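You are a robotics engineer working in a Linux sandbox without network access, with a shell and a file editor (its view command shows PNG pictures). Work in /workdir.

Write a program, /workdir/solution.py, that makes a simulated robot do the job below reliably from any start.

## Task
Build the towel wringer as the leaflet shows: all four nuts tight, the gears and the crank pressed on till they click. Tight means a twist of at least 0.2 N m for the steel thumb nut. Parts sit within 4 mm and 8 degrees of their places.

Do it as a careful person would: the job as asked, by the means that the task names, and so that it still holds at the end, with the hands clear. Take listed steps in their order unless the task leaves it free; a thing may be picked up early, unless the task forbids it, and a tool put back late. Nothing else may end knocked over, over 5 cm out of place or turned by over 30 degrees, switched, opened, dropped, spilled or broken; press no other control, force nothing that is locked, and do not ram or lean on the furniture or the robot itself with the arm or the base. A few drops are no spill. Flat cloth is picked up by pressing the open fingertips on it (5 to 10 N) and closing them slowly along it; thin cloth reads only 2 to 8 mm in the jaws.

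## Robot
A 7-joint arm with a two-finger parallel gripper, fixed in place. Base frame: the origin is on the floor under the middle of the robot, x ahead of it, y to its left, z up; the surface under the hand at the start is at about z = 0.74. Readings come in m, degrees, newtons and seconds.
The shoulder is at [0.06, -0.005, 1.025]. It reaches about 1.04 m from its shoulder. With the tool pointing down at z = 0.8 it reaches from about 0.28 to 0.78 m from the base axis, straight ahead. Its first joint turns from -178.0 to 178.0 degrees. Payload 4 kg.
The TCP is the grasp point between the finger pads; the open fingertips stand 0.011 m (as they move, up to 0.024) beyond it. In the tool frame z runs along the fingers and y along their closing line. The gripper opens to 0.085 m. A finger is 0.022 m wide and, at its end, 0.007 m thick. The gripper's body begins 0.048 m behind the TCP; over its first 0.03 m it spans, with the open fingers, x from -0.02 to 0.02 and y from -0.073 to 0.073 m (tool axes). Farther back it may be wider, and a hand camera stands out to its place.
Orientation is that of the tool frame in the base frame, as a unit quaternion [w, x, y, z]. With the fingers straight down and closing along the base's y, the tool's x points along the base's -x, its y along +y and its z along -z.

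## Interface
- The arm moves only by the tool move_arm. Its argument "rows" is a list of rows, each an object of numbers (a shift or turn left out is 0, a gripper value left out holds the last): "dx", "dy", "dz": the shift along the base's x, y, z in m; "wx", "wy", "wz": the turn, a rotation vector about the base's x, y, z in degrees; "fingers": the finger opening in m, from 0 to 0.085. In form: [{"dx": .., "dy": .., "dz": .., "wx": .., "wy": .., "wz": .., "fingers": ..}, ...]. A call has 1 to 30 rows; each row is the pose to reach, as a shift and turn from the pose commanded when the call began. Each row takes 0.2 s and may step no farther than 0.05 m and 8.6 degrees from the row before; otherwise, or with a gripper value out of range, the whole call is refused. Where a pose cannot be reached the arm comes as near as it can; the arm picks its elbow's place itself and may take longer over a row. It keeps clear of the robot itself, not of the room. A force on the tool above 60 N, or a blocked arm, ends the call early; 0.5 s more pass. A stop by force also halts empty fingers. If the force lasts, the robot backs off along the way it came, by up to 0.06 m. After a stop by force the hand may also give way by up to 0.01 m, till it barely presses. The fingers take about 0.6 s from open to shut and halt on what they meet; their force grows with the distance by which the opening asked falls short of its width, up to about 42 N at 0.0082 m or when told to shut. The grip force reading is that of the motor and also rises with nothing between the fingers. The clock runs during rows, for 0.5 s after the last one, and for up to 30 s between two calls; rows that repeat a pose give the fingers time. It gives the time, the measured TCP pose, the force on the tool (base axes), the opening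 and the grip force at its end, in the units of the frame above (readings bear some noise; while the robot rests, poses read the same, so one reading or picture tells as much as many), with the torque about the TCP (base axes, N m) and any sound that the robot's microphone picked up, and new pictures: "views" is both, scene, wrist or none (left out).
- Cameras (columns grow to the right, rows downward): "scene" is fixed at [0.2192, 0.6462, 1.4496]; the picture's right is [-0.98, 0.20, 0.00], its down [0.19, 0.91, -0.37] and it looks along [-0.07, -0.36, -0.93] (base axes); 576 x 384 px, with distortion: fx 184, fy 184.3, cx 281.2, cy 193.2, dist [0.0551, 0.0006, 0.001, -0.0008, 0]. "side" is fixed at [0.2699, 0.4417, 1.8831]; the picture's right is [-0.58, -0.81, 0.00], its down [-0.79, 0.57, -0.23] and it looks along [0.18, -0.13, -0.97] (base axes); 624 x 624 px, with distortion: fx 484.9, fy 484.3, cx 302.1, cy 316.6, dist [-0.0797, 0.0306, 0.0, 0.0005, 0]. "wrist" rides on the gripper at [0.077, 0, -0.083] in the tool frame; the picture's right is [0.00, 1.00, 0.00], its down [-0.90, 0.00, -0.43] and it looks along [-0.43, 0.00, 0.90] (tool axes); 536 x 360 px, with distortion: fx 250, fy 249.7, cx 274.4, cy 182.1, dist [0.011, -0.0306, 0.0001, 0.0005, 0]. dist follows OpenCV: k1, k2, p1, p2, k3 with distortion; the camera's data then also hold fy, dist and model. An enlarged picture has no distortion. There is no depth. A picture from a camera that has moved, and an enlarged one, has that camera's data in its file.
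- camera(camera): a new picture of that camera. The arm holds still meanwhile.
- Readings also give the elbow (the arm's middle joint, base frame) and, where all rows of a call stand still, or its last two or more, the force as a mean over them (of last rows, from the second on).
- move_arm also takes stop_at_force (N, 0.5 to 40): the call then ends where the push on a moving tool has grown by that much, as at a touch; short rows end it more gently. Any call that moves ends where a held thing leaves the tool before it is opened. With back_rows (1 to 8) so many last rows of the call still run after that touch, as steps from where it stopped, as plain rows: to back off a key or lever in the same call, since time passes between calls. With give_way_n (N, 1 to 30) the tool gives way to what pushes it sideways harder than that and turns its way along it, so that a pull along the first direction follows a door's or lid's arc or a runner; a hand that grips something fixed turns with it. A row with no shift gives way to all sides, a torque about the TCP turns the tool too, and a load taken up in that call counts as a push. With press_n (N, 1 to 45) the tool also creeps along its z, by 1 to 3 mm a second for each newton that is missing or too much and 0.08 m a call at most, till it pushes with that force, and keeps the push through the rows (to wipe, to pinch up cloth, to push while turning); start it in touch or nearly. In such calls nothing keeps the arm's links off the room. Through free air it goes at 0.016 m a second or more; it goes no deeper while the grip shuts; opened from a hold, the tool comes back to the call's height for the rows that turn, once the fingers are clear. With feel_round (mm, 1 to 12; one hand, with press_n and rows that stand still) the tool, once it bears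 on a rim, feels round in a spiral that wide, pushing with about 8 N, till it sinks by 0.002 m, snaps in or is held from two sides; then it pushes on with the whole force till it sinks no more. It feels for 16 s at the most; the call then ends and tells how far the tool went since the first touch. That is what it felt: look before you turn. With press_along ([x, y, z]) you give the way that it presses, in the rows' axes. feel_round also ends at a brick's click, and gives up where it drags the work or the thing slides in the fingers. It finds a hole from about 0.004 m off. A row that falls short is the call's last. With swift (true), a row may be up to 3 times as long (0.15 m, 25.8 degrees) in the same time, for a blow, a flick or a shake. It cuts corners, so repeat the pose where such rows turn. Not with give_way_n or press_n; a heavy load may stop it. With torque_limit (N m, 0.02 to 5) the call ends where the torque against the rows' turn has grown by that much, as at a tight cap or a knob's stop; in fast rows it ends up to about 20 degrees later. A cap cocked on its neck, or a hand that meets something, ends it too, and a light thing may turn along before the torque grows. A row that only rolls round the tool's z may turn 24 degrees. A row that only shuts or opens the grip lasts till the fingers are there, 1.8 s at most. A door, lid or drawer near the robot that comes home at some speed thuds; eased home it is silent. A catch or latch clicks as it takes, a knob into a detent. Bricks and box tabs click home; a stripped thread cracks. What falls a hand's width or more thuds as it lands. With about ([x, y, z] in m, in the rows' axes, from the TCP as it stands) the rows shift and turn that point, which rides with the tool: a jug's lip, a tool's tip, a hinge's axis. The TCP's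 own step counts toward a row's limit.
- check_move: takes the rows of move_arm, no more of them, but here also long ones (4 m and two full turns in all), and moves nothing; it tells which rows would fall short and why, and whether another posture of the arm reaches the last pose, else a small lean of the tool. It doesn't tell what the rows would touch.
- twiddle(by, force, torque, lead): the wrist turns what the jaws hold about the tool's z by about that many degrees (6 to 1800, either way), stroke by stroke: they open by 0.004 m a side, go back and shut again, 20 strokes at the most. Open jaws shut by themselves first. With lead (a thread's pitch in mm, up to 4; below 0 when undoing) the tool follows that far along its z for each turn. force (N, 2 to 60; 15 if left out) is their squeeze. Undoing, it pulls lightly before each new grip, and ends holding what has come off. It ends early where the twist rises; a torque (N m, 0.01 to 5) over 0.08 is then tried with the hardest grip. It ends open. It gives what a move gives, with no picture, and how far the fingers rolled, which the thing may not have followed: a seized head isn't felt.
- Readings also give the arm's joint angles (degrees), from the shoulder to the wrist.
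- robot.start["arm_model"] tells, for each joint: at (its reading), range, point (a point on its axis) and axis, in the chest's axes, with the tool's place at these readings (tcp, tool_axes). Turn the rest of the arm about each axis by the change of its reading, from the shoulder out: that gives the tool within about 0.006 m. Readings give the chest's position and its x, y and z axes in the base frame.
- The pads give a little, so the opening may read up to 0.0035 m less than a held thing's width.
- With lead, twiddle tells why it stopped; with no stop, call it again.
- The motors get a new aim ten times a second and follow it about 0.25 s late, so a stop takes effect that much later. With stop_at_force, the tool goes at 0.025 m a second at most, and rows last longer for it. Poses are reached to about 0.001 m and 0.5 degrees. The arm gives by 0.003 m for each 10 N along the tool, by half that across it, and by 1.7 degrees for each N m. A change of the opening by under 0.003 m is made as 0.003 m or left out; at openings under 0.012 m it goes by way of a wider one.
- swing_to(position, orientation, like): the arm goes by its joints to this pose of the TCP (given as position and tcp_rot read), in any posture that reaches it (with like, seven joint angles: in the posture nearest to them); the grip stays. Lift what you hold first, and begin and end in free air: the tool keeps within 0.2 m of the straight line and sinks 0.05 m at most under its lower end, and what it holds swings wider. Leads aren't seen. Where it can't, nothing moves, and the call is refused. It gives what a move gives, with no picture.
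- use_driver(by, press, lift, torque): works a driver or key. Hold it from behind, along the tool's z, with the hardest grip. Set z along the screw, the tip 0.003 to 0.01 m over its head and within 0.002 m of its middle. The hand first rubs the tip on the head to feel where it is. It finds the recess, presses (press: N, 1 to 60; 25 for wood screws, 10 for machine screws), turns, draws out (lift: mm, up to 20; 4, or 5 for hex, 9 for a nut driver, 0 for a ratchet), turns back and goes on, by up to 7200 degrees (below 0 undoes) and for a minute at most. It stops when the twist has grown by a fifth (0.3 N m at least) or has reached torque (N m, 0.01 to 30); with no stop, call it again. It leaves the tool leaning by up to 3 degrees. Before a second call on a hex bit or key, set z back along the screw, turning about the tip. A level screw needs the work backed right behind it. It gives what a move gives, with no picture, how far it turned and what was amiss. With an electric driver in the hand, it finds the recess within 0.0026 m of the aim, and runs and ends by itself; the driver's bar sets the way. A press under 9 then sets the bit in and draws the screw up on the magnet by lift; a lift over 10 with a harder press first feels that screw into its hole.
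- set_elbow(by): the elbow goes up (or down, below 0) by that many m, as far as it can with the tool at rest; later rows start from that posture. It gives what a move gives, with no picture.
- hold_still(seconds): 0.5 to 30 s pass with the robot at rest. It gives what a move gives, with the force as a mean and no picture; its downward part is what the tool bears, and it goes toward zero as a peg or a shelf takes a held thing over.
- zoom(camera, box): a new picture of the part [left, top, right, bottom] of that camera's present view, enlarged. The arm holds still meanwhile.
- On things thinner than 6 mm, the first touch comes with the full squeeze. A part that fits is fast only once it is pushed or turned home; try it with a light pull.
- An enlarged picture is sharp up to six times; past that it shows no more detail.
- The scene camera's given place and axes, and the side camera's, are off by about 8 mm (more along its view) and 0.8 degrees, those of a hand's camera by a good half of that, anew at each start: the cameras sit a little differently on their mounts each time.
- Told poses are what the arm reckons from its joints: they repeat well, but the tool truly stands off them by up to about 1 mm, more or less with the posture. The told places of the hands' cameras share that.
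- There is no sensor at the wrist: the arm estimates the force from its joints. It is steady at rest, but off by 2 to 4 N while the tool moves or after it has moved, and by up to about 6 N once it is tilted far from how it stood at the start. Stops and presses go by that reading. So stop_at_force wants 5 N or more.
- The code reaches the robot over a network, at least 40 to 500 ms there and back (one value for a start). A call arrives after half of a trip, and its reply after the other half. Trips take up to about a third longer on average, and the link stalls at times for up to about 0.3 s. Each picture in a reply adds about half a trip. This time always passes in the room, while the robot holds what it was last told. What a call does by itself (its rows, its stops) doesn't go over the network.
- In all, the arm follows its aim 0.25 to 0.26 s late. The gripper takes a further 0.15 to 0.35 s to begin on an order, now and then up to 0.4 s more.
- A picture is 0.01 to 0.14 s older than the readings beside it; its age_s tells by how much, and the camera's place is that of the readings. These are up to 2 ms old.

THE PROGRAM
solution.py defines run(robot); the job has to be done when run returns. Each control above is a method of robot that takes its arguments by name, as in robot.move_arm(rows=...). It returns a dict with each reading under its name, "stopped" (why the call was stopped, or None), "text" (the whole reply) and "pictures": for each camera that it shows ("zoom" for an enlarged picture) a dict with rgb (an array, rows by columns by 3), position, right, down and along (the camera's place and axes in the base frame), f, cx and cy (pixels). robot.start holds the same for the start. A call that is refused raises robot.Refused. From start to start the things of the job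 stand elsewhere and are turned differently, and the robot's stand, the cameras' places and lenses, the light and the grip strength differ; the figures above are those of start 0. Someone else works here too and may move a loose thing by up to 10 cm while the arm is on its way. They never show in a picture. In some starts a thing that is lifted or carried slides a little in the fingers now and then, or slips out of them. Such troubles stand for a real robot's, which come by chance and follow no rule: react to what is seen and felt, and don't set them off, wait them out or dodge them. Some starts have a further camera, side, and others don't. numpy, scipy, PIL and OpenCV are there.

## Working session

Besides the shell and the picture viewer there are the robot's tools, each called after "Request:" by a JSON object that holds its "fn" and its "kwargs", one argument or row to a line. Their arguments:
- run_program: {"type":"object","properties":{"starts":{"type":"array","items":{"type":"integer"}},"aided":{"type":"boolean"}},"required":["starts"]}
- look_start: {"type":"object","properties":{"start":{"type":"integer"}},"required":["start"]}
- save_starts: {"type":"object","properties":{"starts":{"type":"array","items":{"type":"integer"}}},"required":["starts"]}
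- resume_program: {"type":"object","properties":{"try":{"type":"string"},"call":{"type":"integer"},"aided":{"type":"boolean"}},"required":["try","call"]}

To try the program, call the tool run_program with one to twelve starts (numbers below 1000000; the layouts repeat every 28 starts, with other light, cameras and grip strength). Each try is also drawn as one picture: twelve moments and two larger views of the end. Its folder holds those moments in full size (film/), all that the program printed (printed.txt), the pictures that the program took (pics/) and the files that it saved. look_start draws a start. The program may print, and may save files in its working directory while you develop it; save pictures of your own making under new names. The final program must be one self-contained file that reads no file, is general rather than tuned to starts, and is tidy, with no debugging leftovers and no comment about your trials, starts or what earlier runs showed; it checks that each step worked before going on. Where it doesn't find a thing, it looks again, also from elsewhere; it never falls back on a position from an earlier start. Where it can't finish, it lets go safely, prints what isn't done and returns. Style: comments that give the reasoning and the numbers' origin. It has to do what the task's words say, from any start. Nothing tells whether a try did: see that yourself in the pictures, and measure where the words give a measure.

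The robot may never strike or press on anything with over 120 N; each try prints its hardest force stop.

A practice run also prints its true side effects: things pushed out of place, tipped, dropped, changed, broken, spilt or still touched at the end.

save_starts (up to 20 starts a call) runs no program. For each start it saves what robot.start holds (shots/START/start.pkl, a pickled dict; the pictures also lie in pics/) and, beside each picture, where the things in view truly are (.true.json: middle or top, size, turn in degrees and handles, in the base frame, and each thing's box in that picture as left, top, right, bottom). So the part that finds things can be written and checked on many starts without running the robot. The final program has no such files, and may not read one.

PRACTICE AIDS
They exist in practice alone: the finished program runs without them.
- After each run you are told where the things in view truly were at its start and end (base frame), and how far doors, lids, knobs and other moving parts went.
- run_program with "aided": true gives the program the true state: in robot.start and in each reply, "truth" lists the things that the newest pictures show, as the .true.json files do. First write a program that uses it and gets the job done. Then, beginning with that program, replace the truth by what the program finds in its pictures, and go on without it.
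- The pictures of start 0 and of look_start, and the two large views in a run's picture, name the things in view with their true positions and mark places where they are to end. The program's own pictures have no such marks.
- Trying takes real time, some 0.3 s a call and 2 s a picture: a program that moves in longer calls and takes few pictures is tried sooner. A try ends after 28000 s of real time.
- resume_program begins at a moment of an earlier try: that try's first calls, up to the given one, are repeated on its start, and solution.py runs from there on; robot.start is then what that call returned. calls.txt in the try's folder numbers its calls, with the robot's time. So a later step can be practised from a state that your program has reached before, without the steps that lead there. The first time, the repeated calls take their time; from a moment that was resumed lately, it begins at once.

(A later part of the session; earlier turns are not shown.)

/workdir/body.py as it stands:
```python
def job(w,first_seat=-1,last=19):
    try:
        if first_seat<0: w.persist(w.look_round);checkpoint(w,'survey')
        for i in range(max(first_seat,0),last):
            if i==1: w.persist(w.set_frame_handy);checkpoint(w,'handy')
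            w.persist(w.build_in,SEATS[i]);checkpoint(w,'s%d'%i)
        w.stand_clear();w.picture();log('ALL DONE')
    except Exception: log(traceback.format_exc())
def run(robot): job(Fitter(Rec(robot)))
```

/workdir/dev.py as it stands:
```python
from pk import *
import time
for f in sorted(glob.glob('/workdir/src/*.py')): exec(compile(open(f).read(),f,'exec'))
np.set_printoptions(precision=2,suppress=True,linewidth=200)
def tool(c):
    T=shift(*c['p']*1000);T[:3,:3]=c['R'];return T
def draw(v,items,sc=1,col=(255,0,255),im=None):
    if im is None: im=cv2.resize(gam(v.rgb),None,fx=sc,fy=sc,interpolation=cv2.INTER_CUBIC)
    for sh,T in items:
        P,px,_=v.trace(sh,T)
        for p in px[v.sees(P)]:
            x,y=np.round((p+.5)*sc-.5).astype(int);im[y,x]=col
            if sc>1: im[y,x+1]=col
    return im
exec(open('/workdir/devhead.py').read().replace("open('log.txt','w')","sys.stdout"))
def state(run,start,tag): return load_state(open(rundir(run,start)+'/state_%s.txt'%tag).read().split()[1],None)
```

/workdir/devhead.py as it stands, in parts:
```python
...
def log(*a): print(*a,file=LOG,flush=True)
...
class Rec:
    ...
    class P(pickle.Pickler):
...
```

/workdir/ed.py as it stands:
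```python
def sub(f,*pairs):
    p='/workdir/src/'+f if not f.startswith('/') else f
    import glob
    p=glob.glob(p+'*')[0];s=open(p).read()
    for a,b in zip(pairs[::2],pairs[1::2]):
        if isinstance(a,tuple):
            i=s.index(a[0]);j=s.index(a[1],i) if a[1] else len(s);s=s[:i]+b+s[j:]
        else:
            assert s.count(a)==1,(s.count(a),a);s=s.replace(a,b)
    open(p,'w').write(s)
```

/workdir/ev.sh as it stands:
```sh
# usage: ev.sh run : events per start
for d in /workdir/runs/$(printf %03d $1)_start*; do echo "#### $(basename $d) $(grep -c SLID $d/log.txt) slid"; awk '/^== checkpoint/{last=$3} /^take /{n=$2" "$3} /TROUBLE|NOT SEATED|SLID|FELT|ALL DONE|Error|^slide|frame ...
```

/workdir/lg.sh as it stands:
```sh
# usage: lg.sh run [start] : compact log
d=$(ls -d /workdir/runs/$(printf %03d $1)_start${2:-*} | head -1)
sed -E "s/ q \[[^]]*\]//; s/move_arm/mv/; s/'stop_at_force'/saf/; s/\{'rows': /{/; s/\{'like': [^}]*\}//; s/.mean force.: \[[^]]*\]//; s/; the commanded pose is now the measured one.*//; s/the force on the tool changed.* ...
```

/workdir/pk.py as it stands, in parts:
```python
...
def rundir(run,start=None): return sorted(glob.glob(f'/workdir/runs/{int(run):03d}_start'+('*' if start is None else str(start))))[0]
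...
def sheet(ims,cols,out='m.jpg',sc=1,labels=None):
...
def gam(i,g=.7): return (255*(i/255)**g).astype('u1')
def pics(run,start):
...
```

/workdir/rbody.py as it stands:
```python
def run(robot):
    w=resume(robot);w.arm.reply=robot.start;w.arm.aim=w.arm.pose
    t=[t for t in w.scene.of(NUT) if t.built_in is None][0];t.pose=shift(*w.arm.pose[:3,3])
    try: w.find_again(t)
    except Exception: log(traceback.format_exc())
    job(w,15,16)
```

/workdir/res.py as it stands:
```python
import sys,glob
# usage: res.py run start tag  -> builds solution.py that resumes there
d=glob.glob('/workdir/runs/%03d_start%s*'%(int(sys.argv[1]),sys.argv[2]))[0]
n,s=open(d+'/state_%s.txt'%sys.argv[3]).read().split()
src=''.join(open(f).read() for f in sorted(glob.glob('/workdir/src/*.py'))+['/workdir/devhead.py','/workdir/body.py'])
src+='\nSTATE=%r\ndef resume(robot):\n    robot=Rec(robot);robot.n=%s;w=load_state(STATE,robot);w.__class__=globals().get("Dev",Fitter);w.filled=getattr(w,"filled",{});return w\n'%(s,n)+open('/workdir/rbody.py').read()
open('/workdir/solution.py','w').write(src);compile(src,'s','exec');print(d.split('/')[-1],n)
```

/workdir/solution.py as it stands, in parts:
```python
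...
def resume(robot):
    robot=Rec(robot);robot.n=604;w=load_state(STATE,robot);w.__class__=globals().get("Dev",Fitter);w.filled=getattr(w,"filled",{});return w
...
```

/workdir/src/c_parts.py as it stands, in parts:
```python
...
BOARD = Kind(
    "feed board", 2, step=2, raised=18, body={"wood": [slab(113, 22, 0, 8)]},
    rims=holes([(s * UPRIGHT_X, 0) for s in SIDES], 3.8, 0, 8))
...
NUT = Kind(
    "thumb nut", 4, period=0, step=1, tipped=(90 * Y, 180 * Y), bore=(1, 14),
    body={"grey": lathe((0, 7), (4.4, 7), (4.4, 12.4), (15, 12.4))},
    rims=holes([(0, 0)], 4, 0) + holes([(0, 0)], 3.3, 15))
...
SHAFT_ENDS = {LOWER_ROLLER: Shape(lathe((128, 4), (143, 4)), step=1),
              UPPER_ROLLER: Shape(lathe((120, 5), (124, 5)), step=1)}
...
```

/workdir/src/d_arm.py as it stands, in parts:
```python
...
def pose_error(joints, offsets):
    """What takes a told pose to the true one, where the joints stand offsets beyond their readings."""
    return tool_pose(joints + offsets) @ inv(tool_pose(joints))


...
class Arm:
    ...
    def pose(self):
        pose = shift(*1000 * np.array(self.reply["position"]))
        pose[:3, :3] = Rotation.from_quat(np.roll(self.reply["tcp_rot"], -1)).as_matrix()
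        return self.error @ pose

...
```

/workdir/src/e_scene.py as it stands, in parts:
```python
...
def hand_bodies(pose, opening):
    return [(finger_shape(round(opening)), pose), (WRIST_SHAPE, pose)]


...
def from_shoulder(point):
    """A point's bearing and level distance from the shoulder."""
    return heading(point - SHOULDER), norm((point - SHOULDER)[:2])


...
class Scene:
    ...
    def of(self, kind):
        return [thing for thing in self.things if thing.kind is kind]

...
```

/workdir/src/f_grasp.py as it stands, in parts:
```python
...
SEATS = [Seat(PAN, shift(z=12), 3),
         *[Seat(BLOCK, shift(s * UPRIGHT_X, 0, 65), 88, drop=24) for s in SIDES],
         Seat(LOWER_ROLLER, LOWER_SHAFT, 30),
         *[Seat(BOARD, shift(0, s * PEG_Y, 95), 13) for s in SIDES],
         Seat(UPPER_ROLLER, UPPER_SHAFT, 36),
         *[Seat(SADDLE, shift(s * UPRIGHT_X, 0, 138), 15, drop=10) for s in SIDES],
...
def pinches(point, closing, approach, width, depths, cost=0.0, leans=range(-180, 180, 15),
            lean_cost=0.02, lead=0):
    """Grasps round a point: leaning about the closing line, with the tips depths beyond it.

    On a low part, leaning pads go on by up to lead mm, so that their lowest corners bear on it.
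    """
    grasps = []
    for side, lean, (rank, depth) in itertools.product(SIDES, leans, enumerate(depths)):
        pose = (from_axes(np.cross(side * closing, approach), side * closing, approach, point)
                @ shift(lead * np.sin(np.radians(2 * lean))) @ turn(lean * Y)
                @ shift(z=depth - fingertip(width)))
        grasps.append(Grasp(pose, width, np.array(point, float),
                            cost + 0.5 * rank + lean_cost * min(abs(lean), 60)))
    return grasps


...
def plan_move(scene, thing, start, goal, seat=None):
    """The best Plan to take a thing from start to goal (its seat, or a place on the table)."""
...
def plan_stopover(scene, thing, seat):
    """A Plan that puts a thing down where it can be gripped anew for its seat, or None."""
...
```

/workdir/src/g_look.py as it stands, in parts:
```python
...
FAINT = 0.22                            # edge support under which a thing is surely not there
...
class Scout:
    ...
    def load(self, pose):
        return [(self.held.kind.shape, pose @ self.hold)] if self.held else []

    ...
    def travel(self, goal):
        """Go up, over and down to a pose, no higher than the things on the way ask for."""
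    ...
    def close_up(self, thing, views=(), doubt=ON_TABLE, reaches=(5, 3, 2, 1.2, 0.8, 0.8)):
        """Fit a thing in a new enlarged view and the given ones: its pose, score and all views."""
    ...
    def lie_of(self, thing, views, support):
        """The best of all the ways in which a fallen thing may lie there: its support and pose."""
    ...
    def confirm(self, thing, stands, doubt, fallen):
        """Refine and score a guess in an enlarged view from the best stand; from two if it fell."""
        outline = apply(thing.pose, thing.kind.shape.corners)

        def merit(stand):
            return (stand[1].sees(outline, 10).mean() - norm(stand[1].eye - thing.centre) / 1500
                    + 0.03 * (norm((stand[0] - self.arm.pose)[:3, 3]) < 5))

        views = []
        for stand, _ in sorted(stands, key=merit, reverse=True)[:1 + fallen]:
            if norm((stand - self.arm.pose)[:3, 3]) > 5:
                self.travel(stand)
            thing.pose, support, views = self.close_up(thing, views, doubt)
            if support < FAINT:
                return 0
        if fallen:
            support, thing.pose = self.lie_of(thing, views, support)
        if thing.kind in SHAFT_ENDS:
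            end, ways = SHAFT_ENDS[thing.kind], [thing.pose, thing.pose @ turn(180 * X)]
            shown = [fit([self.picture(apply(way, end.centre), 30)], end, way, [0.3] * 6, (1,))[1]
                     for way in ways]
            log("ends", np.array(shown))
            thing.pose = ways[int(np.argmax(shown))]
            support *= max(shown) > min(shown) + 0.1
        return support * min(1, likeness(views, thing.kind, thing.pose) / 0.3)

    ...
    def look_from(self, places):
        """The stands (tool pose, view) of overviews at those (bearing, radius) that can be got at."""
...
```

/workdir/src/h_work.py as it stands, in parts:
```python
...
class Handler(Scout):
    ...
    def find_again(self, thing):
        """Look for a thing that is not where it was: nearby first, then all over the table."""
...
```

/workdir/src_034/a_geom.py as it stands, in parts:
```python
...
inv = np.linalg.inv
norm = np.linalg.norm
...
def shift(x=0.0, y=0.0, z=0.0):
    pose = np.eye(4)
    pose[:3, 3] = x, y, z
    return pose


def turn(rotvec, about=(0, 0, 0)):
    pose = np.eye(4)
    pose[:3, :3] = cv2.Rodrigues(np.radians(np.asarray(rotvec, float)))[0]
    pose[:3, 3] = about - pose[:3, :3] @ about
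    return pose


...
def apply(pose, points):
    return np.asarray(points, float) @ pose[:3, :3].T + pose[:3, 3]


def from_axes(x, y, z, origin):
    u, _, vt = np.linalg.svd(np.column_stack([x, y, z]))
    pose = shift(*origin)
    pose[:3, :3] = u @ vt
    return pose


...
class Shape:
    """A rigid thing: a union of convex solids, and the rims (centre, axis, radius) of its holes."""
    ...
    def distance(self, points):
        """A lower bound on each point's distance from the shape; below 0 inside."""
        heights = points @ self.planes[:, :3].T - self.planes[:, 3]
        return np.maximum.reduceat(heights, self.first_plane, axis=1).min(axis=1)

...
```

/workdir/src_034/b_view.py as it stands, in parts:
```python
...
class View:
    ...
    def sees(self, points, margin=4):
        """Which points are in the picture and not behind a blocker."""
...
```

```bash
cd /workdir && W=150 sh lg.sh 37 92 | grep -v '^ #' | head -90
```

```text
route 1 157.59683248999193
candidate thumb nut 0.51 [487.16 255.49 752.54]
close_up thumb nut [479.29 253.76 752.54] [-0.37 -1.75 -0. ] [ 0. -0. 0.56] 0.58 0.99
close_up thumb nut [479.29 253.76 752.54] [-0. 0. -0.] [ 0. -0. -0.] 0.58 0.99
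lie [0.59 0.57 0.56 0.53 0.46 0.21 0.21 0.18] 0.5333634905131455 [ -1. -0. -0. 752.54]
stopover [ 555.45 -226.39 752.54]
take thumb nut 2.3 [486.8 253.69 752.54] [ 0. 22.44 0.04] [ 0. -0.87 0.5 ] 14.0 0
route 1 345.903904981
close_up thumb nut [478.66 253.53 752.54] [-0.64 -0.13 0. ] [ 0. -0. 1.14] 0.12 0.88
route 1 130.0000000000001
candidate thumb nut 0.42 [525.8 82.01 752.54]
close_up thumb nut [518.24 86.36 752.54] [-0.08 3.71 0. ] [ 0. 0. -5.21] 0.32 1.00
close_up thumb nut [518.47 87.35 752.54] [0.23 0.99 0. ] [ 0. 0. -0.52] 0.30 1.00
lie [0.33 0.25 0.19 0.15 0.12 0.11 0.1 0.1 ] 0.24526736856872772 [ -1. 0. 0. 752.54]
candidate thumb nut 0.39 [257.79 132.89 752.54]
close_up thumb nut [259.85 124.85 752.54] [ 0.55 -0.7 -0. ] [0. 0. 4.26] 0.12 0.96
candidate thumb nut 0.37 [260.86 144.13 752.54]
close_up thumb nut [266.55 137.75 752.54] [ 0.26 -1.21 -0. ] [0. 0. 0.39] 0.47 0.98
close_up thumb nut [267.34 138.59 752.54] [0.79 0.83 0. ] [ 0. 0. -0.02] 0.27 0.99
lie [0.3 0.29 0.27 0.26 0.22 0.14 0.14 0.13] 0.2226009478794964 [ -1. -0. 0. 752.54]
candidate thumb nut 0.32 [258.46 236.99 752.54]
close_up thumb nut [261.09 224.93 752.54] [-0.53 -5.25 -0. ] [ 0. 0. -7.33] 0.17 0.99
candidate thumb nut 0.26 [198.07 220.25 752.54]
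close_up thumb nut [195.7 209.95 752.54] [-2.92 -2.82 -0. ] [ 0. -0. -5.61] 0.48 0.93
close_up thumb nut [194.87 209.97 752.54] [-0.82 0.03 -0. ] [-0. 0. -0.15] 0.33 0.66
lie [0.36 0.34 0.34 0.28 0.18 0.18 0.17 0.17] 0.28177004157301067 [ -1. 0. -0. 752.54]
candidate thumb nut 0.25 [185.68 218.77 752.54]
close_up thumb nut [188.22 211.12 752.54] [-0.14 -0.65 0. ] [-0. -0. 5.76] 0.47 0.49
close_up thumb nut [188.57 211.29 752.54] [ 0.36 0.17 -0. ] [0. 0. 0.08] 0.29 0.70
lie [0.33 0.31 0.29 0.28 0.24 0.21 0.21 0.21] 0.24430075855690986 [ -1. -0. -0. 752.54]
candidate thumb nut 0.22 [161.32 222.62 752.54]
close_up thumb nut [163.59 215.03 752.54] [ 0.95 -0.21 -0. ] [ 0. -0. -10.35] 0.33 0.98
close_up thumb nut [164.15 215.03 752.54] [ 0.55 -0. -0. ] [ 0. -0. -0.08] 0.19 0.95
candidate thumb nut 0.20 [470.79 190.19 752.54]
close_up thumb nut [482.58 189.16 752.54] [4.44 0.46 0. ] [ 0. -0. 14.35] 0.16 1.00
candidate thumb nut 0.18 [141.28 225.74 752.54]
close_up thumb nut [139.29 218.28 752.54] [-0.73 -0.06 0. ] [-0. 0. 2.73] 0.14 0.98
candidate thumb nut 0.16 [236.52 237.29 752.54]
close_up thumb nut [239.16 230.89 752.54] [-1.06 0.12 0. ] [-0. -0. 0.51] 0.35 1.00
close_up thumb nut [232.74 227.14 752.54] [-6.43 -3.75 -0. ] [ 0. 0. -0.07] 0.22 0.99
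candidate thumb nut 0.40 [380.81 25.24 764.05]
close_up thumb nut [378.63 19.07 766. ] [0.67 0.76 1.7 ] [ 9.07 -3.76 0.82] 0.31 0.97
close_up thumb nut [379.33 19.7 767.45] [0.7 0.63 1.46] [ 0.3 -0.14 0.18] 0.31 0.97
lie [0.26 0.16 0.14] 0.2579100258236103 [ -0.99 -0. 0.14 767.45]
candidate thumb nut 0.40 [373.67 34.51 764.98]
close_up thumb nut [365.14 33.75 766.91] [-1.24 1.01 1.72] [-0.55 1.63 -4.98] 0.28 0.92
close_up thumb nut [365.47 34.07 767.69] [0.33 0.33 0.78] [-0.03 0.12 -0.11] 0.28 0.92
lie [0.3 0.27 0.25 0.25 0.25 0.25 0.24 0.23] 0.22585780758292334 [ -1. 0. 0. 752.54]
candidate thumb nut 0.35 [369.56 49.71 764.01]
close_up thumb nut [374.39 45.68 762.72] [-1.7 -0.47 -2.24] [ 0.07 -0.55 -2.9 ] 0.19 1.00
candidate thumb nut 0.34 [395.08 27.86 763.87]
close_up thumb nut [399.48 22.59 762.94] [-0.03 0.54 0.75] [-0.6 -0.09 -1.24] 0.27 1.00
close_up thumb nut [399.61 22.84 763.55] [0.13 0.25 0.61] [-0.82 -0.41 -0.69] 0.27 1.00
lie [0.35 0.32 0.32 0.31 0.31 0.3 0.3 0.29] 0.21604388857943985 [ -1. 0. -0. 752.54]
candidate thumb nut 0.34 [522.43 359.1 762.88]
close_up thumb nut [522.86 351.4 763.05] [ 0.37 -0.2 0.06] [-0.19 0. 0.17] 0.31 0.90
close_up thumb nut [522.85 351.4 762.85] [-0.01 -0. -0.21] [ 0.01 0. -0. ] 0.30 0.90
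lie [0.37 0.31 0.27 0.25 0.24 0.23 0.23 0.23] 0.25493576157895004 [ -1. -0.01 0.02 762.88]
candidate thumb nut 0.34 [369.62 50.37 764.85]
close_up thumb nut [374.57 45.88 763.57] [-1.53 -0.79 -2.07] [-0.63 -1.72 -2.67] 0.21 1.00
candidate thumb nut 0.31 [430.82 146.13 769.77]
close_up thumb nut [432.45 138.24 770.69] [ 0.57 -0.48 0.49] [-1.44 -0.18 0.35] 0.44 0.97
close_up thumb nut [432.34 138.18 770.17] [-0.11 -0.06 -0.52] [0.02 0.01 0.03] 0.28 0.98
lie [0.28 0.28 0.27 0.23 0.13 0.12 0.11 0.11] 0.23314065372852283 [ -0.9 0.01 -0.43 777.81]
candidate thumb nut 0.29 [450.04 215.4 773.1 ]
close_up thumb nut [443.14 213.59 775.01] [0.2 0.2 0.61] [ 0.05 -1.48 -1.93] 0.30 0.68
close_up thumb nut [443.34 213.09 775.28] [ 0.2 -0.5 0.27] [ 0.78 -3.39 -0.69] 0.27 0.50
lie [0.32 0.32 0.31 0.31 0.31 0.3 0.27 0.22] 0.2225550863292734 [ -1. 0.05 -0.02 772.55]
candidate thumb nut 0.25 [594.44 359.3 763.75]
close_up thumb nut [594.57 352.42 764.33] [0.4 0.61 0.42] [0.19 0.05 2.51] 0.34 0.90
close_up thumb nut [594.46 352.42 764.47] [-0.11 0. 0.14] [-0.01 0. 0.02] 0.34 0.90
lie [0.37 0.31 0.3 0.3 0.3 0.3 0.29 0.29] 0.2945270730773908 [ -1. -0. 0.02 763.64]
candidate thumb nut 0.24 [546.96 209.89 840.03]
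close_up thumb nut [540.82 209.55 838.43] [ 1.36 -0.37 -1.59] [ 0. 0.47 -0.02] 0.53 0.03
close_up thumb nut [540.79 208.02 836.6 ] [-0.02 -1.54 -1.82] [-0. 0.03 -0.01] 0.41 0.40
lie [0.37 0.37 0.37 0.37 0.37 0.37 0.36 0.36] 0.36461510166991645 [ -0.99 -0.1 -0.01 834.95]
candidate thumb nut 0.22 [558.83 360.92 765.82]
close_up thumb nut [558.87 353.79 764.96] [ 1.18 0.27 -0.37] [ 4.07 -0.99 5.52] 0.11 0.99
candidate thumb nut 0.22 [388.47 37.75 757.68]
close_up thumb nut [388.33 37.86 766.35] [0.57 0.42 1.21] [ 1.76 -2.15 -0.01] 0.21 0.00
candidate thumb nut 0.22 [625.11 360.14 764.25]
close_up thumb nut [625.8 352.19 764.54] [ 0.24 -0.46 0.23] [-0.66 -0.06 -2.85] 0.35 0.89
close_up thumb nut [626. 352.19 764.4 ] [ 0.21 -0. -0.14] [-0.01 -0. -0.02] 0.34 0.90
lie [0.38 0.31 0.29 0.29 0.28 0.28 0.28 0.28] 0.28660781816067693 [ -1. -0. 0.02 766.08]
candidate thumb nut 0.21 [489.06 194.07 852.92]
close_up thumb nut [481.33 195.84 852.28] [-0.34 1.82 -1.91] [-0.02 0.72 -0.1 ] 0.51 1.00
close_up thumb nut [481.46 195.91 852.99] [0.13 0.07 0.71] [0.01 0.02 0.04] 0.24 0.86
lie [0.25 0.25 0.25 0.25 0.24 0.21 0.19 0.18] 0.18594393966973966 [ -0.99 0. 0.1 843.63]
candidate thumb nut 0.19 [464.93 177.32 779.58]
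close_up thumb nut [472.46 176.74 781.5 ] [0.07 0.07 1.48] [-0.06 -1.99 -1.89] 0.14 0.52
```

```bash
cd /workdir; W=130 sh lg.sh 37 92 | grep -v '^ #\|^close_up\|^route\|^lie' | awk '/^candidate/{n++; if($4<0.42)next} {print}' | cut -c1-110 | tail -42; ls runs/037_start92/pics | wc -l; W=150 sh lg.sh 37 92 | head -14
```

```text
feel [-16.44 5.99 -30.31] left 0.4
gripped thumb nut 0.0 [-0.07 -0.14 2.31]
TROUBLE the fingers read 0 mm, not 26
candidate thumb nut 0.48 [505.86 180.31 752.54]
candidate thumb nut 0.44 [ 343.49 -101.18 752.54]
stopover [513.96 -26.43 752.54]
take thumb nut 5.2 [337.3 -99.12 747.64] [ 0. -19.77 -14.24] [0. 0.5 0.87] 14.0 0
feel [-16.35 6.23 -30.31] left 0.6
gripped thumb nut 0.0 [ 0.73 -0.84 1.86]
TROUBLE the fingers read 0 mm, not 26
candidate thumb nut 0.49 [480.55 308.73 752.54]
candidate thumb nut 0.46 [337.38 -99. 752.54]
stopover [513.96 -26.43 752.54]
take thumb nut 5.2 [331.38 -97.6 747.64] [ 0. -19.77 -14.24] [0. 0.5 0.87] 14.0 0
feel [-16.35 6.23 -30.31] left -0.1
gripped thumb nut 0.0 [ 0.77 -0.3 2.06]
TROUBLE the fingers read 0 mm, not 26
candidate thumb nut 0.49 [328.48 -95.59 747.64]
stopover [513.96 -26.43 752.54]
take thumb nut 5.2 [326.68 -95.56 747.64] [ 0. -19.77 -14.24] [0. 0.5 0.87] 14.0 0
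feel [-16.44 5.98 -30.31] left -0.2
gripped thumb nut 0.0 [ 0.03 -0.62 1.92]
TROUBLE the fingers read 0 mm, not 26
Traceback (most recent call last):
 File "solution.py", line 2311, in job
 w.persist(w.build_in,SEATS[i]);checkpoint(w,'s%d'%i)
 ~~~~~~~~~^^^^^^^^^^^^^^^^^^^^^
 File "solution.py", line 2226, in persist
 return step(*arguments)
 File "solution.py", line 2208, in build_in
 self.insert(seat, self.fetch(seat))
 ~~~~~~~~~~^^^^^^
 File "solution.py", line 2001, in fetch
 self.take(plan)
 ~~~~~~~~~^^^^^^
 File "solution.py", line 1751, in take
 self.check_grip()
 ~~~~~~~~~~~~~~~^^
 File "solution.py", line 1762, in check_grip
 raise Trouble(f"the fingers read {self.arm.opening:.0f} mm, not {self.grasp.width:.0f}")
<run_path>.Trouble: the fingers read 0 mm, not 26

200
route 1 157.59683248999193
 #605 swing_to t 1518.6 [ 512.9 -100.5 1085.5] F [-1.5, -0.6, -0.3] w 33.9 0.1 
 #606 mv {1} t 1520.3 [ 512.2 -101.2 1085.8] F [-0.3, 2.0, 0.7] w 85.1 0.1 {}
 #607 camera pic 0
 #608 mv {7} t 1522.7 [ 450.7 -250.3 1085.9] F [-0.6, 1.2, 0.8] w 85.1 0.0 
 #609 camera pic 1
candidate thumb nut 0.51 [487.16 255.49 752.54]
 #610 zoom pic 2
close_up thumb nut [479.29 253.76 752.54] [-0.37 -1.75 -0. ] [ 0. -0. 0.56] 0.58 0.99
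 #611 mv {7} t 1527.0 [ 511.8 -101.3 1086.1] F [-0.9, 0.5, 1.7] w 85.1 0.1 
 #612 zoom pic 3
close_up thumb nut [479.29 253.76 752.54] [-0. 0. -0.] [ 0. -0. -0.] 0.58 0.99
lie [0.59 0.57 0.56 0.53 0.46 0.21 0.21 0.18] 0.5333634905131455 [ -1. -0. -0. 752.54]
stopover [ 555.45 -226.39 752.54]
```

```bash
cd /workdir && cat > t.py <<'E'
from ed import sub
sub('f_','''        pose = (from_axes(np.cross(side * closing, approach), side * closing, approach, point)
                @ shift(lead * np.sin(np.radians(2 * lean))) @ turn(lean * Y)
''','''        pose = (from_axes(np.cross(side * closing, approach), side * closing, approach, point)
                @ shift(np.copysign(lead * np.sin(np.radians(2 * lean)), lean)) @ turn(lean * Y)
''')
sub('g_',('        outline = apply(thing.pose, thing.kind.shape.corners)','        if thing.kind in SHAFT_ENDS'),
'''        def shown(view):
            return view.sees(apply(thing.pose, thing.kind.shape.corners), 10).mean()

        def merit(stand):
            return (shown(stand[1]) - norm(stand[1].eye - thing.centre) / 1500
                    + 0.03 * (norm((stand[0] - self.arm.pose)[:3, 3]) < 5))

        views, chosen = [], sorted(stands, key=merit, reverse=True)[:1 + fallen]
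        for stand, _ in chosen:
            if norm((stand - self.arm.pose)[:3, 3]) > 5:
                self.travel(stand)
            thing.pose, support, views = self.close_up(thing, views, doubt)
            if support < FAINT:
                return 0
        if fallen and support > thing.kind.sure - 0.1 and sum(shown(view) > 0.8 for _, view in chosen) < 2:
            # In one view alone, or at a picture's rim, the edges of other things can pass for it.
            bearing, radius = from_shoulder(thing.centre)
            for aside in (14, -14):
                if self.look_from([(bearing + aside, np.clip(radius - 40, 400, 720))]):
                    thing.pose, support, views = self.close_up(thing, views, doubt)
        if fallen:
            support, thing.pose = self.lie_of(thing, views, support)
''')
E
python t.py; python res.py 34 92 s14
```

```text
034_start92 604
```

Request:
{"fn": "resume_program", "kwargs": {
  "try": "034_start92",
  "call": 618,
  "aided": true
}}

```text
start 92: the program ran to its end; ended at 1756 s after 50 calls; force stops 0; side effects: none; picture: runs/038_start92/film.png
truly, at the start (base frame, m): wringer frame middle [0.583, 0.232, 0.841], turned -90.0 degrees; drip pan middle [0.32, 0.301, 0.751], turned 83.0 degrees; bearing block middle [0.505, -0.008, 0.753], turned -30.0 degrees; pressure saddle middle [0.461, 0.108, 0.752], turned -125.0 degrees; coil spring middle [0.499, -0.08, 0.753], turned -110.0 degrees; bearing block middle [0.63, -0.244, 0.753], turned -103.0 degrees; pressure saddle middle [0.387, -0.059, 0.752], turned 144.0 degrees; coil spring middle [0.312, 0.132, 0.753], turned -93.0 degrees; lower roller middle [0.379, 0.546, 0.768], turned -178.0 degrees; upper roller middle [0.459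, 0.557, 0.768], turned -179.0 degrees; feed board middle [0.574, 0.578, 0.762], turned -66.0 degrees; feed board middle [0.644, 0.609, 0.762], turned -66.0 degrees; bridge middle [0.642, -0.051, 0.762], turned -102.0 degrees; steel thumb nut middle [0.453, 0.309, 0.747], turned -158.0 degrees; steel thumb nut middle [0.33, -0.124, 0.747], turned 50.0 degrees; steel thumb nut middle [0.428, -0.219, 0.747], turned -161.0 degrees
truly, at the end (base frame, m):
```

```bash
cd /workdir && W=130 sh lg.sh 38 92 | grep -v '^ #\|^route' | cut -c1-120 | head -70
```

```text
candidate thumb nut 0.45 [ 352.78 -100.07 752.54]
close_up thumb nut [ 351.36 -107.41 752.54] [ 0.36 -0.05 -0. ] [ 0. -0. -2.27] 0.31 0.98
close_up thumb nut [ 351.4 -107.37 752.54] [ 0.03 0.03 -0. ] [-0. 0. -0.56] 0.31 0.98
lie [0.63 0.63 0.63 0.63 0.63 0.63 0.63 0.63] 0.25544146869108514 [ 0. -0. -1. 755.14]
candidate thumb nut 0.53 [ 348.14 -103.31 747.64]
close_up thumb nut [ 348.08 -104.74 740.14] [-0.06 -1.42 -0. ] [-0. 0. 0.] 0.43 0.99
close_up thumb nut [ 348.18 -104.59 740.14] [ 0.09 0.15 -0. ] [ 0. -0. 0.01] 0.36 0.98
lie [0.63 0.63 0.62 0.62 0.62 0.62 0.62 0.62] 0.311320063607942 [ 0. 0. -1. 755.14]
TROUBLE the hand can't get a fitting grip on it
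candidate thumb nut 0.53 [ 348.03 -103.29 747.64]
close_up thumb nut [ 348.28 -104.79 740.14] [ 0.25 -1.51 -0. ] [-0. 0. -0.] 0.43 0.98
close_up thumb nut [ 348.27 -104.77 740.14] [-0. 0.03 -0. ] [-0. 0. -0.] 0.35 0.98
lie [0.63 0.63 0.63 0.63 0.63 0.63 0.63 0.63] 0.29915293568214396 [ 0. -0. -1. 755.14]
TROUBLE the hand can't get a fitting grip on it
candidate thumb nut 0.50 [ 352.59 -104.45 752.54]
close_up thumb nut [ 345.38 -111.47 752.54] [-1.46 -2.21 0. ] [-0. 0. -2.94] 0.40 0.97
close_up thumb nut [ 345.15 -111.37 752.54] [-0.23 0.1 0. ] [ 0. -0. 0.51] 0.37 0.97
lie [0.63 0.63 0.63 0.63 0.63 0.63 0.63 0.63] 0.3240590834452134 [ 0. 0. -1. 755.14]
TROUBLE the hand can't get a fitting grip on it
candidate thumb nut 0.55 [ 348.24 -103.37 747.64]
close_up thumb nut [ 348.41 -104.72 740.14] [ 0.16 -1.36 -0. ] [-0. 0. 0.] 0.42 0.99
close_up thumb nut [ 348.41 -104.52 740.14] [ 0. 0.2 -0. ] [0. 0. 0.01] 0.36 0.99
lie [0.65 0.65 0.65 0.65 0.65 0.65 0.65 0.65] 0.3138810149044139 [ 0. -0. -1. 755.14]
TROUBLE the hand can't get a fitting grip on it
candidate thumb nut 0.45 [ 347.98 -103.54 747.64]
close_up thumb nut [ 348.53 -104.83 740.14] [ 0.55 -1.29 -0. ] [-0. 0. 0.] 0.42 0.98
close_up thumb nut [ 348.9 -104.17 740.14] [ 0.37 0.67 -0. ] [ 0. -0. -0.] 0.37 0.99
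lie [0.6 0.6 0.6 0.6 0.6 0.6 0.6 0.6] 0.3206856172312741 [ -0. 0. -1. 755.14]
TROUBLE the hand can't get a fitting grip on it
candidate thumb nut 0.52 [ 348.26 -103.18 747.64]
close_up thumb nut [ 348.54 -104.72 740.14] [ 0.28 -1.54 -0. ] [-0. 0. -0.] 0.43 0.99
close_up thumb nut [ 348.77 -104.46 740.14] [ 0.23 0.26 -0. ] [-0. 0. 0.] 0.37 0.98
lie [0.6 0.6 0.6 0.6 0.6 0.6 0.6 0.6] 0.3171274801763511 [ 0. -0. -1. 755.14]
TROUBLE the hand can't get a fitting grip on it
Traceback (most recent call last):
 File "solution.py", line 2318, in job
 w.persist(w.build_in,SEATS[i]);checkpoint(w,'s%d'%i)
 ~~~~~~~~~^^^^^^^^^^^^^^^^^^^^^
 File "solution.py", line 2233, in persist
 return step(*arguments)
 File "solution.py", line 2215, in build_in
 self.insert(seat, self.fetch(seat))
 ~~~~~~~~~~^^^^^^
 File "solution.py", line 2010, in fetch
 raise Trouble("the hand can't get a fitting grip on it")
<run_path>.Trouble: the hand can't get a fitting grip on it
```

```bash
cd /workdir && python - <<'E'
from ed import sub
sub('f_','(5, 2, -1, -3.5), lead=7','(5, 2, -1, -5.5), lead=7')
E
cat > t.py <<'E'
exec(open('dev.py').read())
w=state(34,92,'s14');sc=w.scene
th=[t for t in sc.of(NUT) if t.built_in is None][0];th.pose=shift(347,-103.5,sc.table)@NUT.rests[2]
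for k in range(3):
    t0=time.time();pl=plan_move(sc,th,th.pose,sc.frame.pose@SEATS[15].pose,SEATS[15])
    if pl: print('direct');break
    pl=plan_stopover(sc,th,SEATS[15]);print(time.time()-t0,pl.cost,pl.grasp.pose[:3,2:].T,(pl.pick.pose@pl.pick.tool)[:3,2:].T,(pl.place.pose@pl.place.tool)[:3,2:].T,pl.place.pose[2]);th.pose=pl.place.pose
w=state(34,86,'s14');sc=w.scene
th=[t for t in sc.of(NUT) if t.built_in is None][0]
pl=plan_stopover(sc,th,SEATS[15]);print(pl.cost,inv(sc.frame.pose)@pl.pick.pose@pl.pick.tool)
E
python t.py;  python res.py 34 92 s14
```

```text
116.49503660202026 3.917619975011104 [[  0.     0.71   0.71]
 [  0.   -13.8  -11.3 ]] [[ -0.66  -0.24  -0.71]
 [359.97 -98.78 766.44]] [[ -0.53   0.47  -0.71]
 [361.7  306.97 766.34]] [  0.    -1.     0.   752.54]
15.104736566543579 3.9312749532210427 [[  0.     0.87  -0.5 ]
 [  0.   -19.41  24.21]] [[  0.37  -0.33  -0.87]
 [335.31 330.73 771.95]] [[  -0.35   -0.79   -0.5 ]
 [ 570.35 -205.97  764.35]] [  0.     0.     1.   740.14]
direct
1.5228337852620033 [[ -0.24   0.97  -0.06  71.02]
 [  0.94   0.25   0.25 150.94]
 [  0.26  -0.    -0.97  27.77]
 [  0.     0.     0.     1.  ]]
034_start92 604
```

Request:
{"fn": "resume_program", "kwargs": {
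  "try": "034_start92",
  "call": 618,
  "aided": true
}}

```text
start 92: the program ran to its end; ended at 1859 s after 113 calls; force stops 0; side effects: none; picture: runs/039_start92/film.png
truly, at the start (base frame, m): wringer frame middle [0.583, 0.232, 0.841], turned -90.0 degrees; drip pan middle [0.32, 0.301, 0.751], turned 83.0 degrees; bearing block middle [0.505, -0.008, 0.753], turned -30.0 degrees; pressure saddle middle [0.461, 0.108, 0.752], turned -125.0 degrees; coil spring middle [0.499, -0.08, 0.753], turned -110.0 degrees; bearing block middle [0.63, -0.244, 0.753], turned -103.0 degrees; pressure saddle middle [0.387, -0.059, 0.752], turned 144.0 degrees; coil spring middle [0.312, 0.132, 0.753], turned -93.0 degrees; lower roller middle [0.379, 0.546, 0.768], turned -178.0 degrees; upper roller middle [0.459, 0.557, 0.768], turned -179.0 degrees; feed board middle [0.574, 0.578, 0.762], turned -66.0 degrees; feed board middle [0.644, 0.609, 0.762], turned -66.0 degrees; bridge middle [0.642, -0.051, 0.762], turned -102.0 degrees; steel thumb nut middle [0.453, 0.309, 0.747], turned -158.0 degrees; steel thumb nut middle [0.33, -0.124, 0.747], turned 50.0 degrees; steel thumb nut middle [0.428, -0.219, 0.747], turned -161.0 degrees
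truly, at the end (base frame, m): wringer frame middle [0.583, 0.232, 0.841], turned -90.0 degrees; drip pan middle [0.583, 0.233, 0.763], turned -90.0 degrees; bearing block middle [0.583, 0.332, 0.818], turned -90.0 degrees; pressure saddle middle [0.582, 0.332, 0.89], turned -90.0 degrees; pressure saddle middle [0.583, 0.132, 0.89], turned 90.0 degrees; coil spring middle [0.582, 0.332, 0.905], turned 48.0 degrees; lower roller middle [0.584, 0.215, 0.823], turned -180.0 degrees; upper roller middle [0.582, 0.227, 0.866], turned 0.0 degrees; feed board middle [0.65, 0.233, 0.839], turned -90.0 degrees; feed board middle [0.517, 0.231, 0.839], turned -90.0 degrees; bridge middle [0.583, 0.232, 0.924], turned -89.0 degrees; steel thumb nut middle [0.61, 0.332, 0.935], turned 36.0 degrees; steel thumb nut middle [0.554, 0.332, 0.935], turned -136.0 degrees; steel thumb nut middle [0.556, 0.132, 0.935], turned -172.0 degrees; steel thumb nut middle [0.612, 0.132, 0.935], turned 105.0 degrees; gear middle [0.377, 0.029, 0.745], turned -50.0 degrees
```

```bash
cd /workdir && W=130 sh lg.sh 39 92 | grep -v '^ #\|^route\|^feel' | cut -c1-120 | tail -n +9 | head -60; cat > rbody.py <<'E'
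def run(robot):
    w=resume(robot);job(w,15,19)
E
python res.py 34 86 s14
```

```text
gripped thumb nut 24.5 [-0.29 -0.03 0.38]
hold [-0. 0.1 -0. ] [ 0.1 -0.1 -0. ] 0.58 [-0.1 0.1 1.9] [ 0. -20.6 0. ] 0.37 
close_up thumb nut [353.4 314.98 752.54] [ 0.1 0.44 -0. ] [ 0. 0. -0.08] 0.53 0.98
stopover [ 562.45 -223.71 740.14]
take thumb nut 3.9 [347.84 320.01 752.54] [ 0. 19.41 24.21] [ 0. -0.87 -0.5 ] 14.0 0
close_up thumb nut [352.85 315.86 752.54] [-0.56 0.88 -0. ] [-0. -0. 0.35] 0.61 0.93
close_up thumb nut [352.71 315.46 752.54] [-0.14 -0.4 -0. ] [-0. -0. -1.58] 0.56 0.92
gripped thumb nut 24.1 [-0.04 -0.73 0.17]
hold [-0.2 0.3 -0.1] [-0. -0.1 0.1] 0.63 [-0.1 0.3 1.9] [-0. 20.6 -0. ] 0.40 
close_up thumb nut [ 562.69 -224.65 740.14] [ 0.24 -0.94 -0. ] [ 0. -0. 0.] 0.62 0.19
take thumb nut 0.1 [ 562.69 -224.65 747.64] [ 0. 0. 28.41] [ 0. 0. -1.] 14.0 0
close_up thumb nut [ 562.53 -224.62 740.14] [-0.17 0.03 -0. ] [-0. -0. 0.02] 0.77 0.97
close_up thumb nut [ 562.52 -224.48 740.14] [-0.01 0.14 0. ] [-0. -0. 0.01] 0.79 0.26
gripped thumb nut 25.9 [-0.24 -0.12 0.06]
hold [ 0.4 0.4 -0. ] [-0. 0.1 0. ] 0.81 [-1.5 0.2 2.3] [-0. -1.4 -0. ] 0.74 
hold [-0.1 0.2 0. ] [-0.1 0.2 0. ] 0.73 [0.1 0.3 0.4] [ -0. -19.7 -0. ] 0.45 
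frame [-0.09 0.01] [-0.01] 0.45 42
hold [ 0. -0. 0.] [-0.1 0.3 0. ] 0.75 [0.1 0.3 0.6] [ -0. -19.3 -0. ] 0.46 
frame [0.1 0.24] [0.] 0.49 42
slid to 5.9 of 4.5
nut at [ 0. -0.43 5.58] 0.736546755664579
nut at [-0.18 -0.36 -0.52] 0.7537169613644296
== checkpoint s15 call 715 real 416
ALL DONE
034_start86 620
```

Request:
{"fn": "resume_program", "kwargs": {
  "try": "034_start86",
  "call": 620,
  "aided": true
}}

```text
start 86: the program ran to its end; ended at 2013 s after 233 calls; force stops 0; side effects: none; picture: runs/040_start86/film.png
truly, at the start (base frame, m): wringer frame middle [0.301, 0.555, 0.841], turned -45.0 degrees; drip pan middle [0.199, 0.414, 0.751], turned 160.0 degrees; bearing block middle [0.717, 0.194, 0.753], turned -61.0 degrees; pressure saddle middle [0.558, 0.214, 0.752], turned -8.0 degrees; coil spring middle [0.5, 0.386, 0.753], turned -23.0 degrees; bearing block middle [0.399, 0.415, 0.753], turned -123.0 degrees; pressure saddle middle [0.78, 0.331, 0.752], turned 167.0 degrees; coil spring middle [0.307, 0.256, 0.753], turned -116.0 degrees; lower roller middle [-0.004, 0.651, 0.768], turned -146.0 degrees; upper roller middle [0.058, 0.702, 0.768], turned -147.0 degrees; feed board middle [0.138, 0.823, 0.762], turned -63.0 degrees; feed board middle [0.206, 0.857, 0.762], turned -63.0 degrees; bridge middle [0.6, 0.456, 0.762], turned -53.0 degrees; steel thumb nut middle [0.426, 0.631, 0.747], turned 48.0 degrees; steel thumb nut middle [0.469, 0.428, 0.747], turned -69.0 degrees; steel thumb nut middle [0.6, 0.275, 0.747], turned -35.0 degrees
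truly, at the end (base frame, m): wringer frame middle [0.281, 0.544, 0.841], turned -34.0 degrees; drip pan middle [0.28, 0.544, 0.763], turned 145.0 degrees; bearing block middle [0.363, 0.488, 0.818], turned -34.0 degrees; pressure saddle middle [0.363, 0.488, 0.89], turned -34.0 degrees; coil spring middle [0.363, 0.487, 0.905], turned 23.0 degrees; bearing block middle [0.198, 0.6, 0.818], turned -34.0 degrees; pressure saddle middle [0.198, 0.601, 0.89], turned 146.0 degrees; coil spring middle [0.198, 0.601, 0.905], turned -83.0 degrees; lower roller middle [0.292, 0.536, 0.823], turned -124.0 degrees; upper roller middle [0.285, 0.542, 0.866], turned -124.0 degrees; feed board middle [0.318, 0.599, 0.839], turned -35.0 degrees; feed board middle [0.244, 0.489, 0.839], turned -34.0 degrees; bridge middle [0.282, 0.544, 0.924], turned -34.0 degrees; steel thumb nut middle [0.183, 0.577, 0.935], turned -70.0 degrees; steel thumb nut middle [0.348, 0.464, 0.935], turned -84.0 degrees; steel thumb nut middle [0.379, 0.51, 0.935], turned -48.0 degrees
```

```bash
cd /workdir && sh ev.sh 40; W=130 sh lg.sh 40 86 | grep '^hold\|^nut\|^close_up' | cut -c1-110| head -24; cat > rbody.py <<'E'
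def run(robot):
    w=resume(robot);w.arm.reply=robot.start;w.arm.aim=w.arm.pose
    t=min(w.scene.of(BOARD),key=lambda t:norm(t.centre-w.arm.pose[:3,3]));t.pose=shift(*w.arm.pose[:3,3])
    try: w.find_again(t)
    except Exception: log(traceback.format_exc())
    job(w,4,6)
E
python res.py 34 94 s3; W=130 sh lg.sh 34 94 | sed -n '400,428p' | grep -v '^ #2[45][0-7]' | cut -c1-130
```

```text
#### 040_start86 0 slid
  17 > (thumb nut) TROUBLE the fingers met something on their way to it
  33 > (thumb nut) TROUBLE the fingers met something on their way to it
  188 >s15 (gear 2.2) FELT to -1.4
  218 >s16 (gear 2.2) #764 swing_to REFUSED
  297 >s17 (crank 4.8) #811 swing_to REFUSED
  362 >s18 (crank 1.7) ALL DONE
close_up thumb nut [425.41 630.68 740.19] [ 0.17 0.42 -0. ] [ 0. -0. -0.] 0.67 0.93
close_up thumb nut [425.34 630.83 740.19] [-0.08 0.16 -0. ] [ 0. -0. 0.] 0.65 0.00
close_up thumb nut [425.56 630.68 740.19] [ 0.22 -0.15 -0. ] [ 0. -0. -0.] 0.74 0.95
close_up thumb nut [425.31 630.56 740.19] [-0.25 -0.12 -0. ] [ 0. -0. -0.] 0.69 0.00
close_up thumb nut [425.44 630.78 740.19] [ 0.13 0.22 -0. ] [-0. -0. 0.01] 0.71 0.96
close_up thumb nut [425.61 630.78 740.19] [ 0.17 0. -0. ] [-0. -0. 0.03] 0.75 0.00
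hold [ 0.9 0.3 -1.6] [-0. -0.4 -0. ] 0.73 [ 0.6 0.3 -0. ] [ 0. -8.1 -0. ] 0.50 
close_up thumb nut [644.87 259.72 740.19] [ 0.2 -0.6 -0. ] [ 0. 0. -0.02] 0.66 0.93
close_up thumb nut [645.18 260. 740.19] [ 0.31 0.28 -0. ] [ 0. -0. -0.] 0.77 0.95
close_up thumb nut [645.29 259.78 740.19] [ 0.12 -0.21 -0. ] [-0. -0. 0.] 0.80 0.00
hold [ 0.2 0. -0. ] [ 0.1 0.2 -0. ] 0.84 [-1.4 -0. 2.1] [ 0. -0.8 0. ] 0.77 
hold [ 0. -0.1 0. ] [ 0. 0.2 -0. ] 0.79 [ 0.2 -0.1 0. ] [-0. -8. -0.] 0.59 
hold [-0.2 -0.1 -0. ] [0. 0.1 0. ] 0.79 [-0.9 -0.1 2.4] [0. 4. 0.] 0.57 
nut at [ 0.41 -0.22 5.42] 0.7888673150099217
nut at [ 0.2 -0.1 -0.34] 0.7652739053233557
close_up gear [516.73 118.69 740.19] [ 0.06 0.08 -0. ] [-0. -0. 0.] 0.55 0.96
close_up gear [516.82 118.65 740.19] [ 0.1 -0.04 -0. ] [0. 0. 0.] 0.46 0.83
hold [ 0. 0.1 -0. ] [0. 0. 0.] 0.49 [-1.3 0.1 7.3] [ -0. -27.4 0. ] 0.40 
hold [-0. -0. -0.1] [ 0. -0. -0.] 0.47 [-0.2 -0. 0. ] [ 0. 13.2 0. ] 0.31 
hold [0. 0.1 0. ] [ 0. -0. -0.] 0.43 [-0. 0. 1.2] [-0. 7.8 0. ] 0.35 
close_up gear [373.48 479.97 822.59] [-1.06 0.07 -0.1 ] [0.06 0.08 0.09] 0.34 0.37
close_up gear [462.1 193.74 740.19] [-0.16 -0.01 -0. ] [-0. -0. -0.] 0.55 0.95
close_up gear [462.17 193.99 740.19] [0.06 0.25 0. ] [-0. 0. 0.01] 0.47 0.86
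hold [ 0. 0.2 -0. ] [ 0. -0.1 0. ] 0.46 [-0.9 0. 5.2] [ 0. 5.3 -0. ] 0.39 
034_start94 243
== checkpoint s3 call 243 real 1106
take feed board 4.9 [691.57 515.59 762.03] [ 6.06 -0.91 14.45] [-0.5 0.08 -0.86] 14.0 0
route 1 250.0
 #248 zoom pic 95
close_up feed board [692.51 515.19 758.03] [ 0.94 -0.4 0. ] [ 0. -0. -0.19] 0.69 0.97
 #249 mv {3, saf: 15} t 645.0 [692.9 489.9 801.5] F [1.7, 3.9, -3.7] w 57.9 0.2 
feel [ 0.3 17.7 -30.2] left 0.1
close_up feed board [692.12 516.24 758.03] [-0.39 1.06 0. ] [ 0. -0. -0.07] 0.78 1.00
gripped feed board 44.4 [ 1.66 -0.72 0.99]
feel [0. 0. 8.] left -0.5
hold [-0.4 -0.2 0.2] [-0. 0.4 -0.1] 0.82 [-2.1 -0.4 2.3] [1.6 2.8 0. ] 0.68 
route 1 250.0
TROUBLE a move through free air ended early (stopped in row 5: the held thing left the tool
 #258 mv {1} t 658.5 [676.7 497.9 883.8] F [0.0, 0.7, -2.1] w 0.0 23.2 {}
 #259 mv {1} t 660.1 [676.7 497.9 883.8] F [0.0, 0.8, -2.2] w 52.5 0.1 {}
route 1 144.2036188217346
 #260 swing_to t 665.0 [ 440.3 476.7 1067.2] F [-1.4, 2.2, -2.5] w 52.5 0.0 
```

```bash
cd /workdir && grep -n 'touch\|changed' runs/040_start86/log.txt | head -4 | cut -c1-170; cat > t.py <<'E'
exec(open('dev.py').read())
w=state(34,86,'s14');sc=w.scene
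M34=pickle.load(open(rundir(34,86)+'/meta.pkl','rb'));P=pics(40,86)
for c in (M34[179],P[1],P[3],P[5]):
    T=pose_error(c['q'],w.arm.offsets)@tool(c);print('tool in frame',(inv(sc.frame.pose)@T)[:3].T.round(2).tolist(),c['width'])
    for t in sc.things:
        if t.built_in is None and t is not sc.frame: continue
        pts=apply(inv(T)@t.pose,Shape(t.kind.shape.solids,step=1).points)
        for nm,(sh,_) in zip('FW',hand_bodies(T,40)):
            for k,s in enumerate(sh.solids):
                d=Shape([s],step=100).distance(pts)
                if d.min()<11: print('   ',t.kind.name,nm,k,round(d.min(),1),pts[d.argmin()].round())
sheet([gam(P[i]['rgb']) for i in (0,1,2,3)],2)
E
python t.py
```

```text
11:  #627 move_arm {'rows': 10, 'stop_at_force': 7} t 1444.0 [425.2 628.3 776.3] F [-0.1, -2.0, 0.2] w 40.0 0.1 q [58, 62, -2, 56, -2, 47, 13] stopped in row 10: the forc
12:  #628 move_arm {'rows': 10, 'stop_at_force': 7} t 1445.3 [425.4 628.8 776.2] F [-0.2, -1.7, 1.3] w 40.0 0.1 q [58, 62, -2, 56, -2, 48, 13] stopped in row 4: the force
27:  #636 move_arm {'rows': 10, 'stop_at_force': 7} t 1467.4 [424.3 629.5 776. ] F [-0.5, -2.9, 0.2] w 40.0 0.1 q [62, 63, 0, 54, 7, 49, -26] stopped in row 10: the force
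28:  #637 move_arm {'rows': 9, 'stop_at_force': 7} t 1469.1 [424.5 629.8 776. ] F [0.8, -2.6, 1.0] w 40.0 0.0 q [62, 63, 0, 54, 7, 50, -26] stopped in row 5: the force on
tool in frame [[-0.25, 0.94, 0.25], [0.97, 0.25, 0.0], [-0.06, 0.24, -0.97], [71.54, 145.72, 35.3]] 0.04
    frame W 0 10.0 [-48.   5. -73.]
    frame W 4 8.1 [-62.   7. -91.]
    feed board F 6 3.1 [-23. -69. -76.]
    feed board F 8 8.5 [-29. -48. -77.]
    feed board W 0 0.6 [-38. -10. -80.]
tool in frame [[-0.24, 0.94, 0.26], [0.97, 0.24, -0.0], [-0.06, 0.25, -0.97], [71.25, 150.96, 35.9]] 0.04
    feed board F 6 7.4 [-27. -74. -77.]
    feed board W 0 5.1 [-43. -11. -81.]
tool in frame [[0.26, 0.93, 0.26], [0.96, -0.27, -0.0], [0.07, 0.25, -0.97], [69.96, 151.28, 35.66]] 0.04
    feed board F 7 10.3 [-30.  58. -77.]
    feed board W 0 5.3 [-43.  12. -81.]
tool in frame [[-0.48, 0.13, 0.87], [0.27, 0.96, 0.0], [-0.84, 0.23, -0.5], [88.58, 147.47, 24.51]] 0.04
    frame F 6 10.7 [-31. -70. -26.]
```

```bash
cd /workdir && for s in 84 85 86 88 89 91 93; do awk '/^take /{n=$2; l=$0} /^slid to/{if(n=="bearing"){gsub(/ +/," ",l); print substr(l,index(l,"] [")+2), $0}}' runs/034_start$s/log.txt; done; ls runs/040_start86/film
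```

```text
[ 0. 0. 39.05] [ 0. 0. -1.] 14.0 16 slid to 16.0 of 16.0
[ 0. 0. 39.05] [ 0. 0. -1.] 14.0 16 slid to 16.0 of 16.0
[ 0. 0. 39.05] [ 0. 0. -1.] 14.0 16 slid to 16.0 of 16.0
[ 0. 0. 39.05] [ 0. 0. -1.] 14.0 16 slid to 16.4 of 16.0
[ 0. 0. 39.05] [ 0. 0. -1.] 14.0 16 slid to 15.9 of 16.0
[ 0. 0. 39.05] [ 0. 0. -1.] 14.0 16 slid to 16.4 of 16.0
[ 0. 0. 39.05] [ 0. 0. -1.] 14.0 16 slid to 15.1 of 16.0
[ 0. 0. 39.05] [ 0. 0. -1.] 14.0 16 slid to 16.3 of 16.0
[ 0. 0. 39.05] [ 0. 0. -1.] 14.0 16 slid to 16.1 of 16.0
[ 0. 0. 39.05] [ 0. 0. -1.] 14.0 16 slid to 16.0 of 16.0
[ 0. 0. 39.05] [ 0. 0. -1.] 14.0 16 slid to 15.7 of 16.0
[ 0. 0. 39.05] [ 0. 0. -1.] 5.0 16 slid to 16.7 of 16.0
[ 0. 0. 39.05] [ 0. 0. -1.] 14.0 16 slid to 16.1 of 16.0
[ 0. 0. 39.05] [ 0. 0. -1.] 14.0 16 slid to 16.4 of 16.0
00_0s.png
01_56s.png
02_134s.png
03_229s.png
04_319s.png
05_500s.png
06_691s.png
07_1052s.png
08_1240s.png
09_1458s.png
10_1803s.png
11_2013s.png
```

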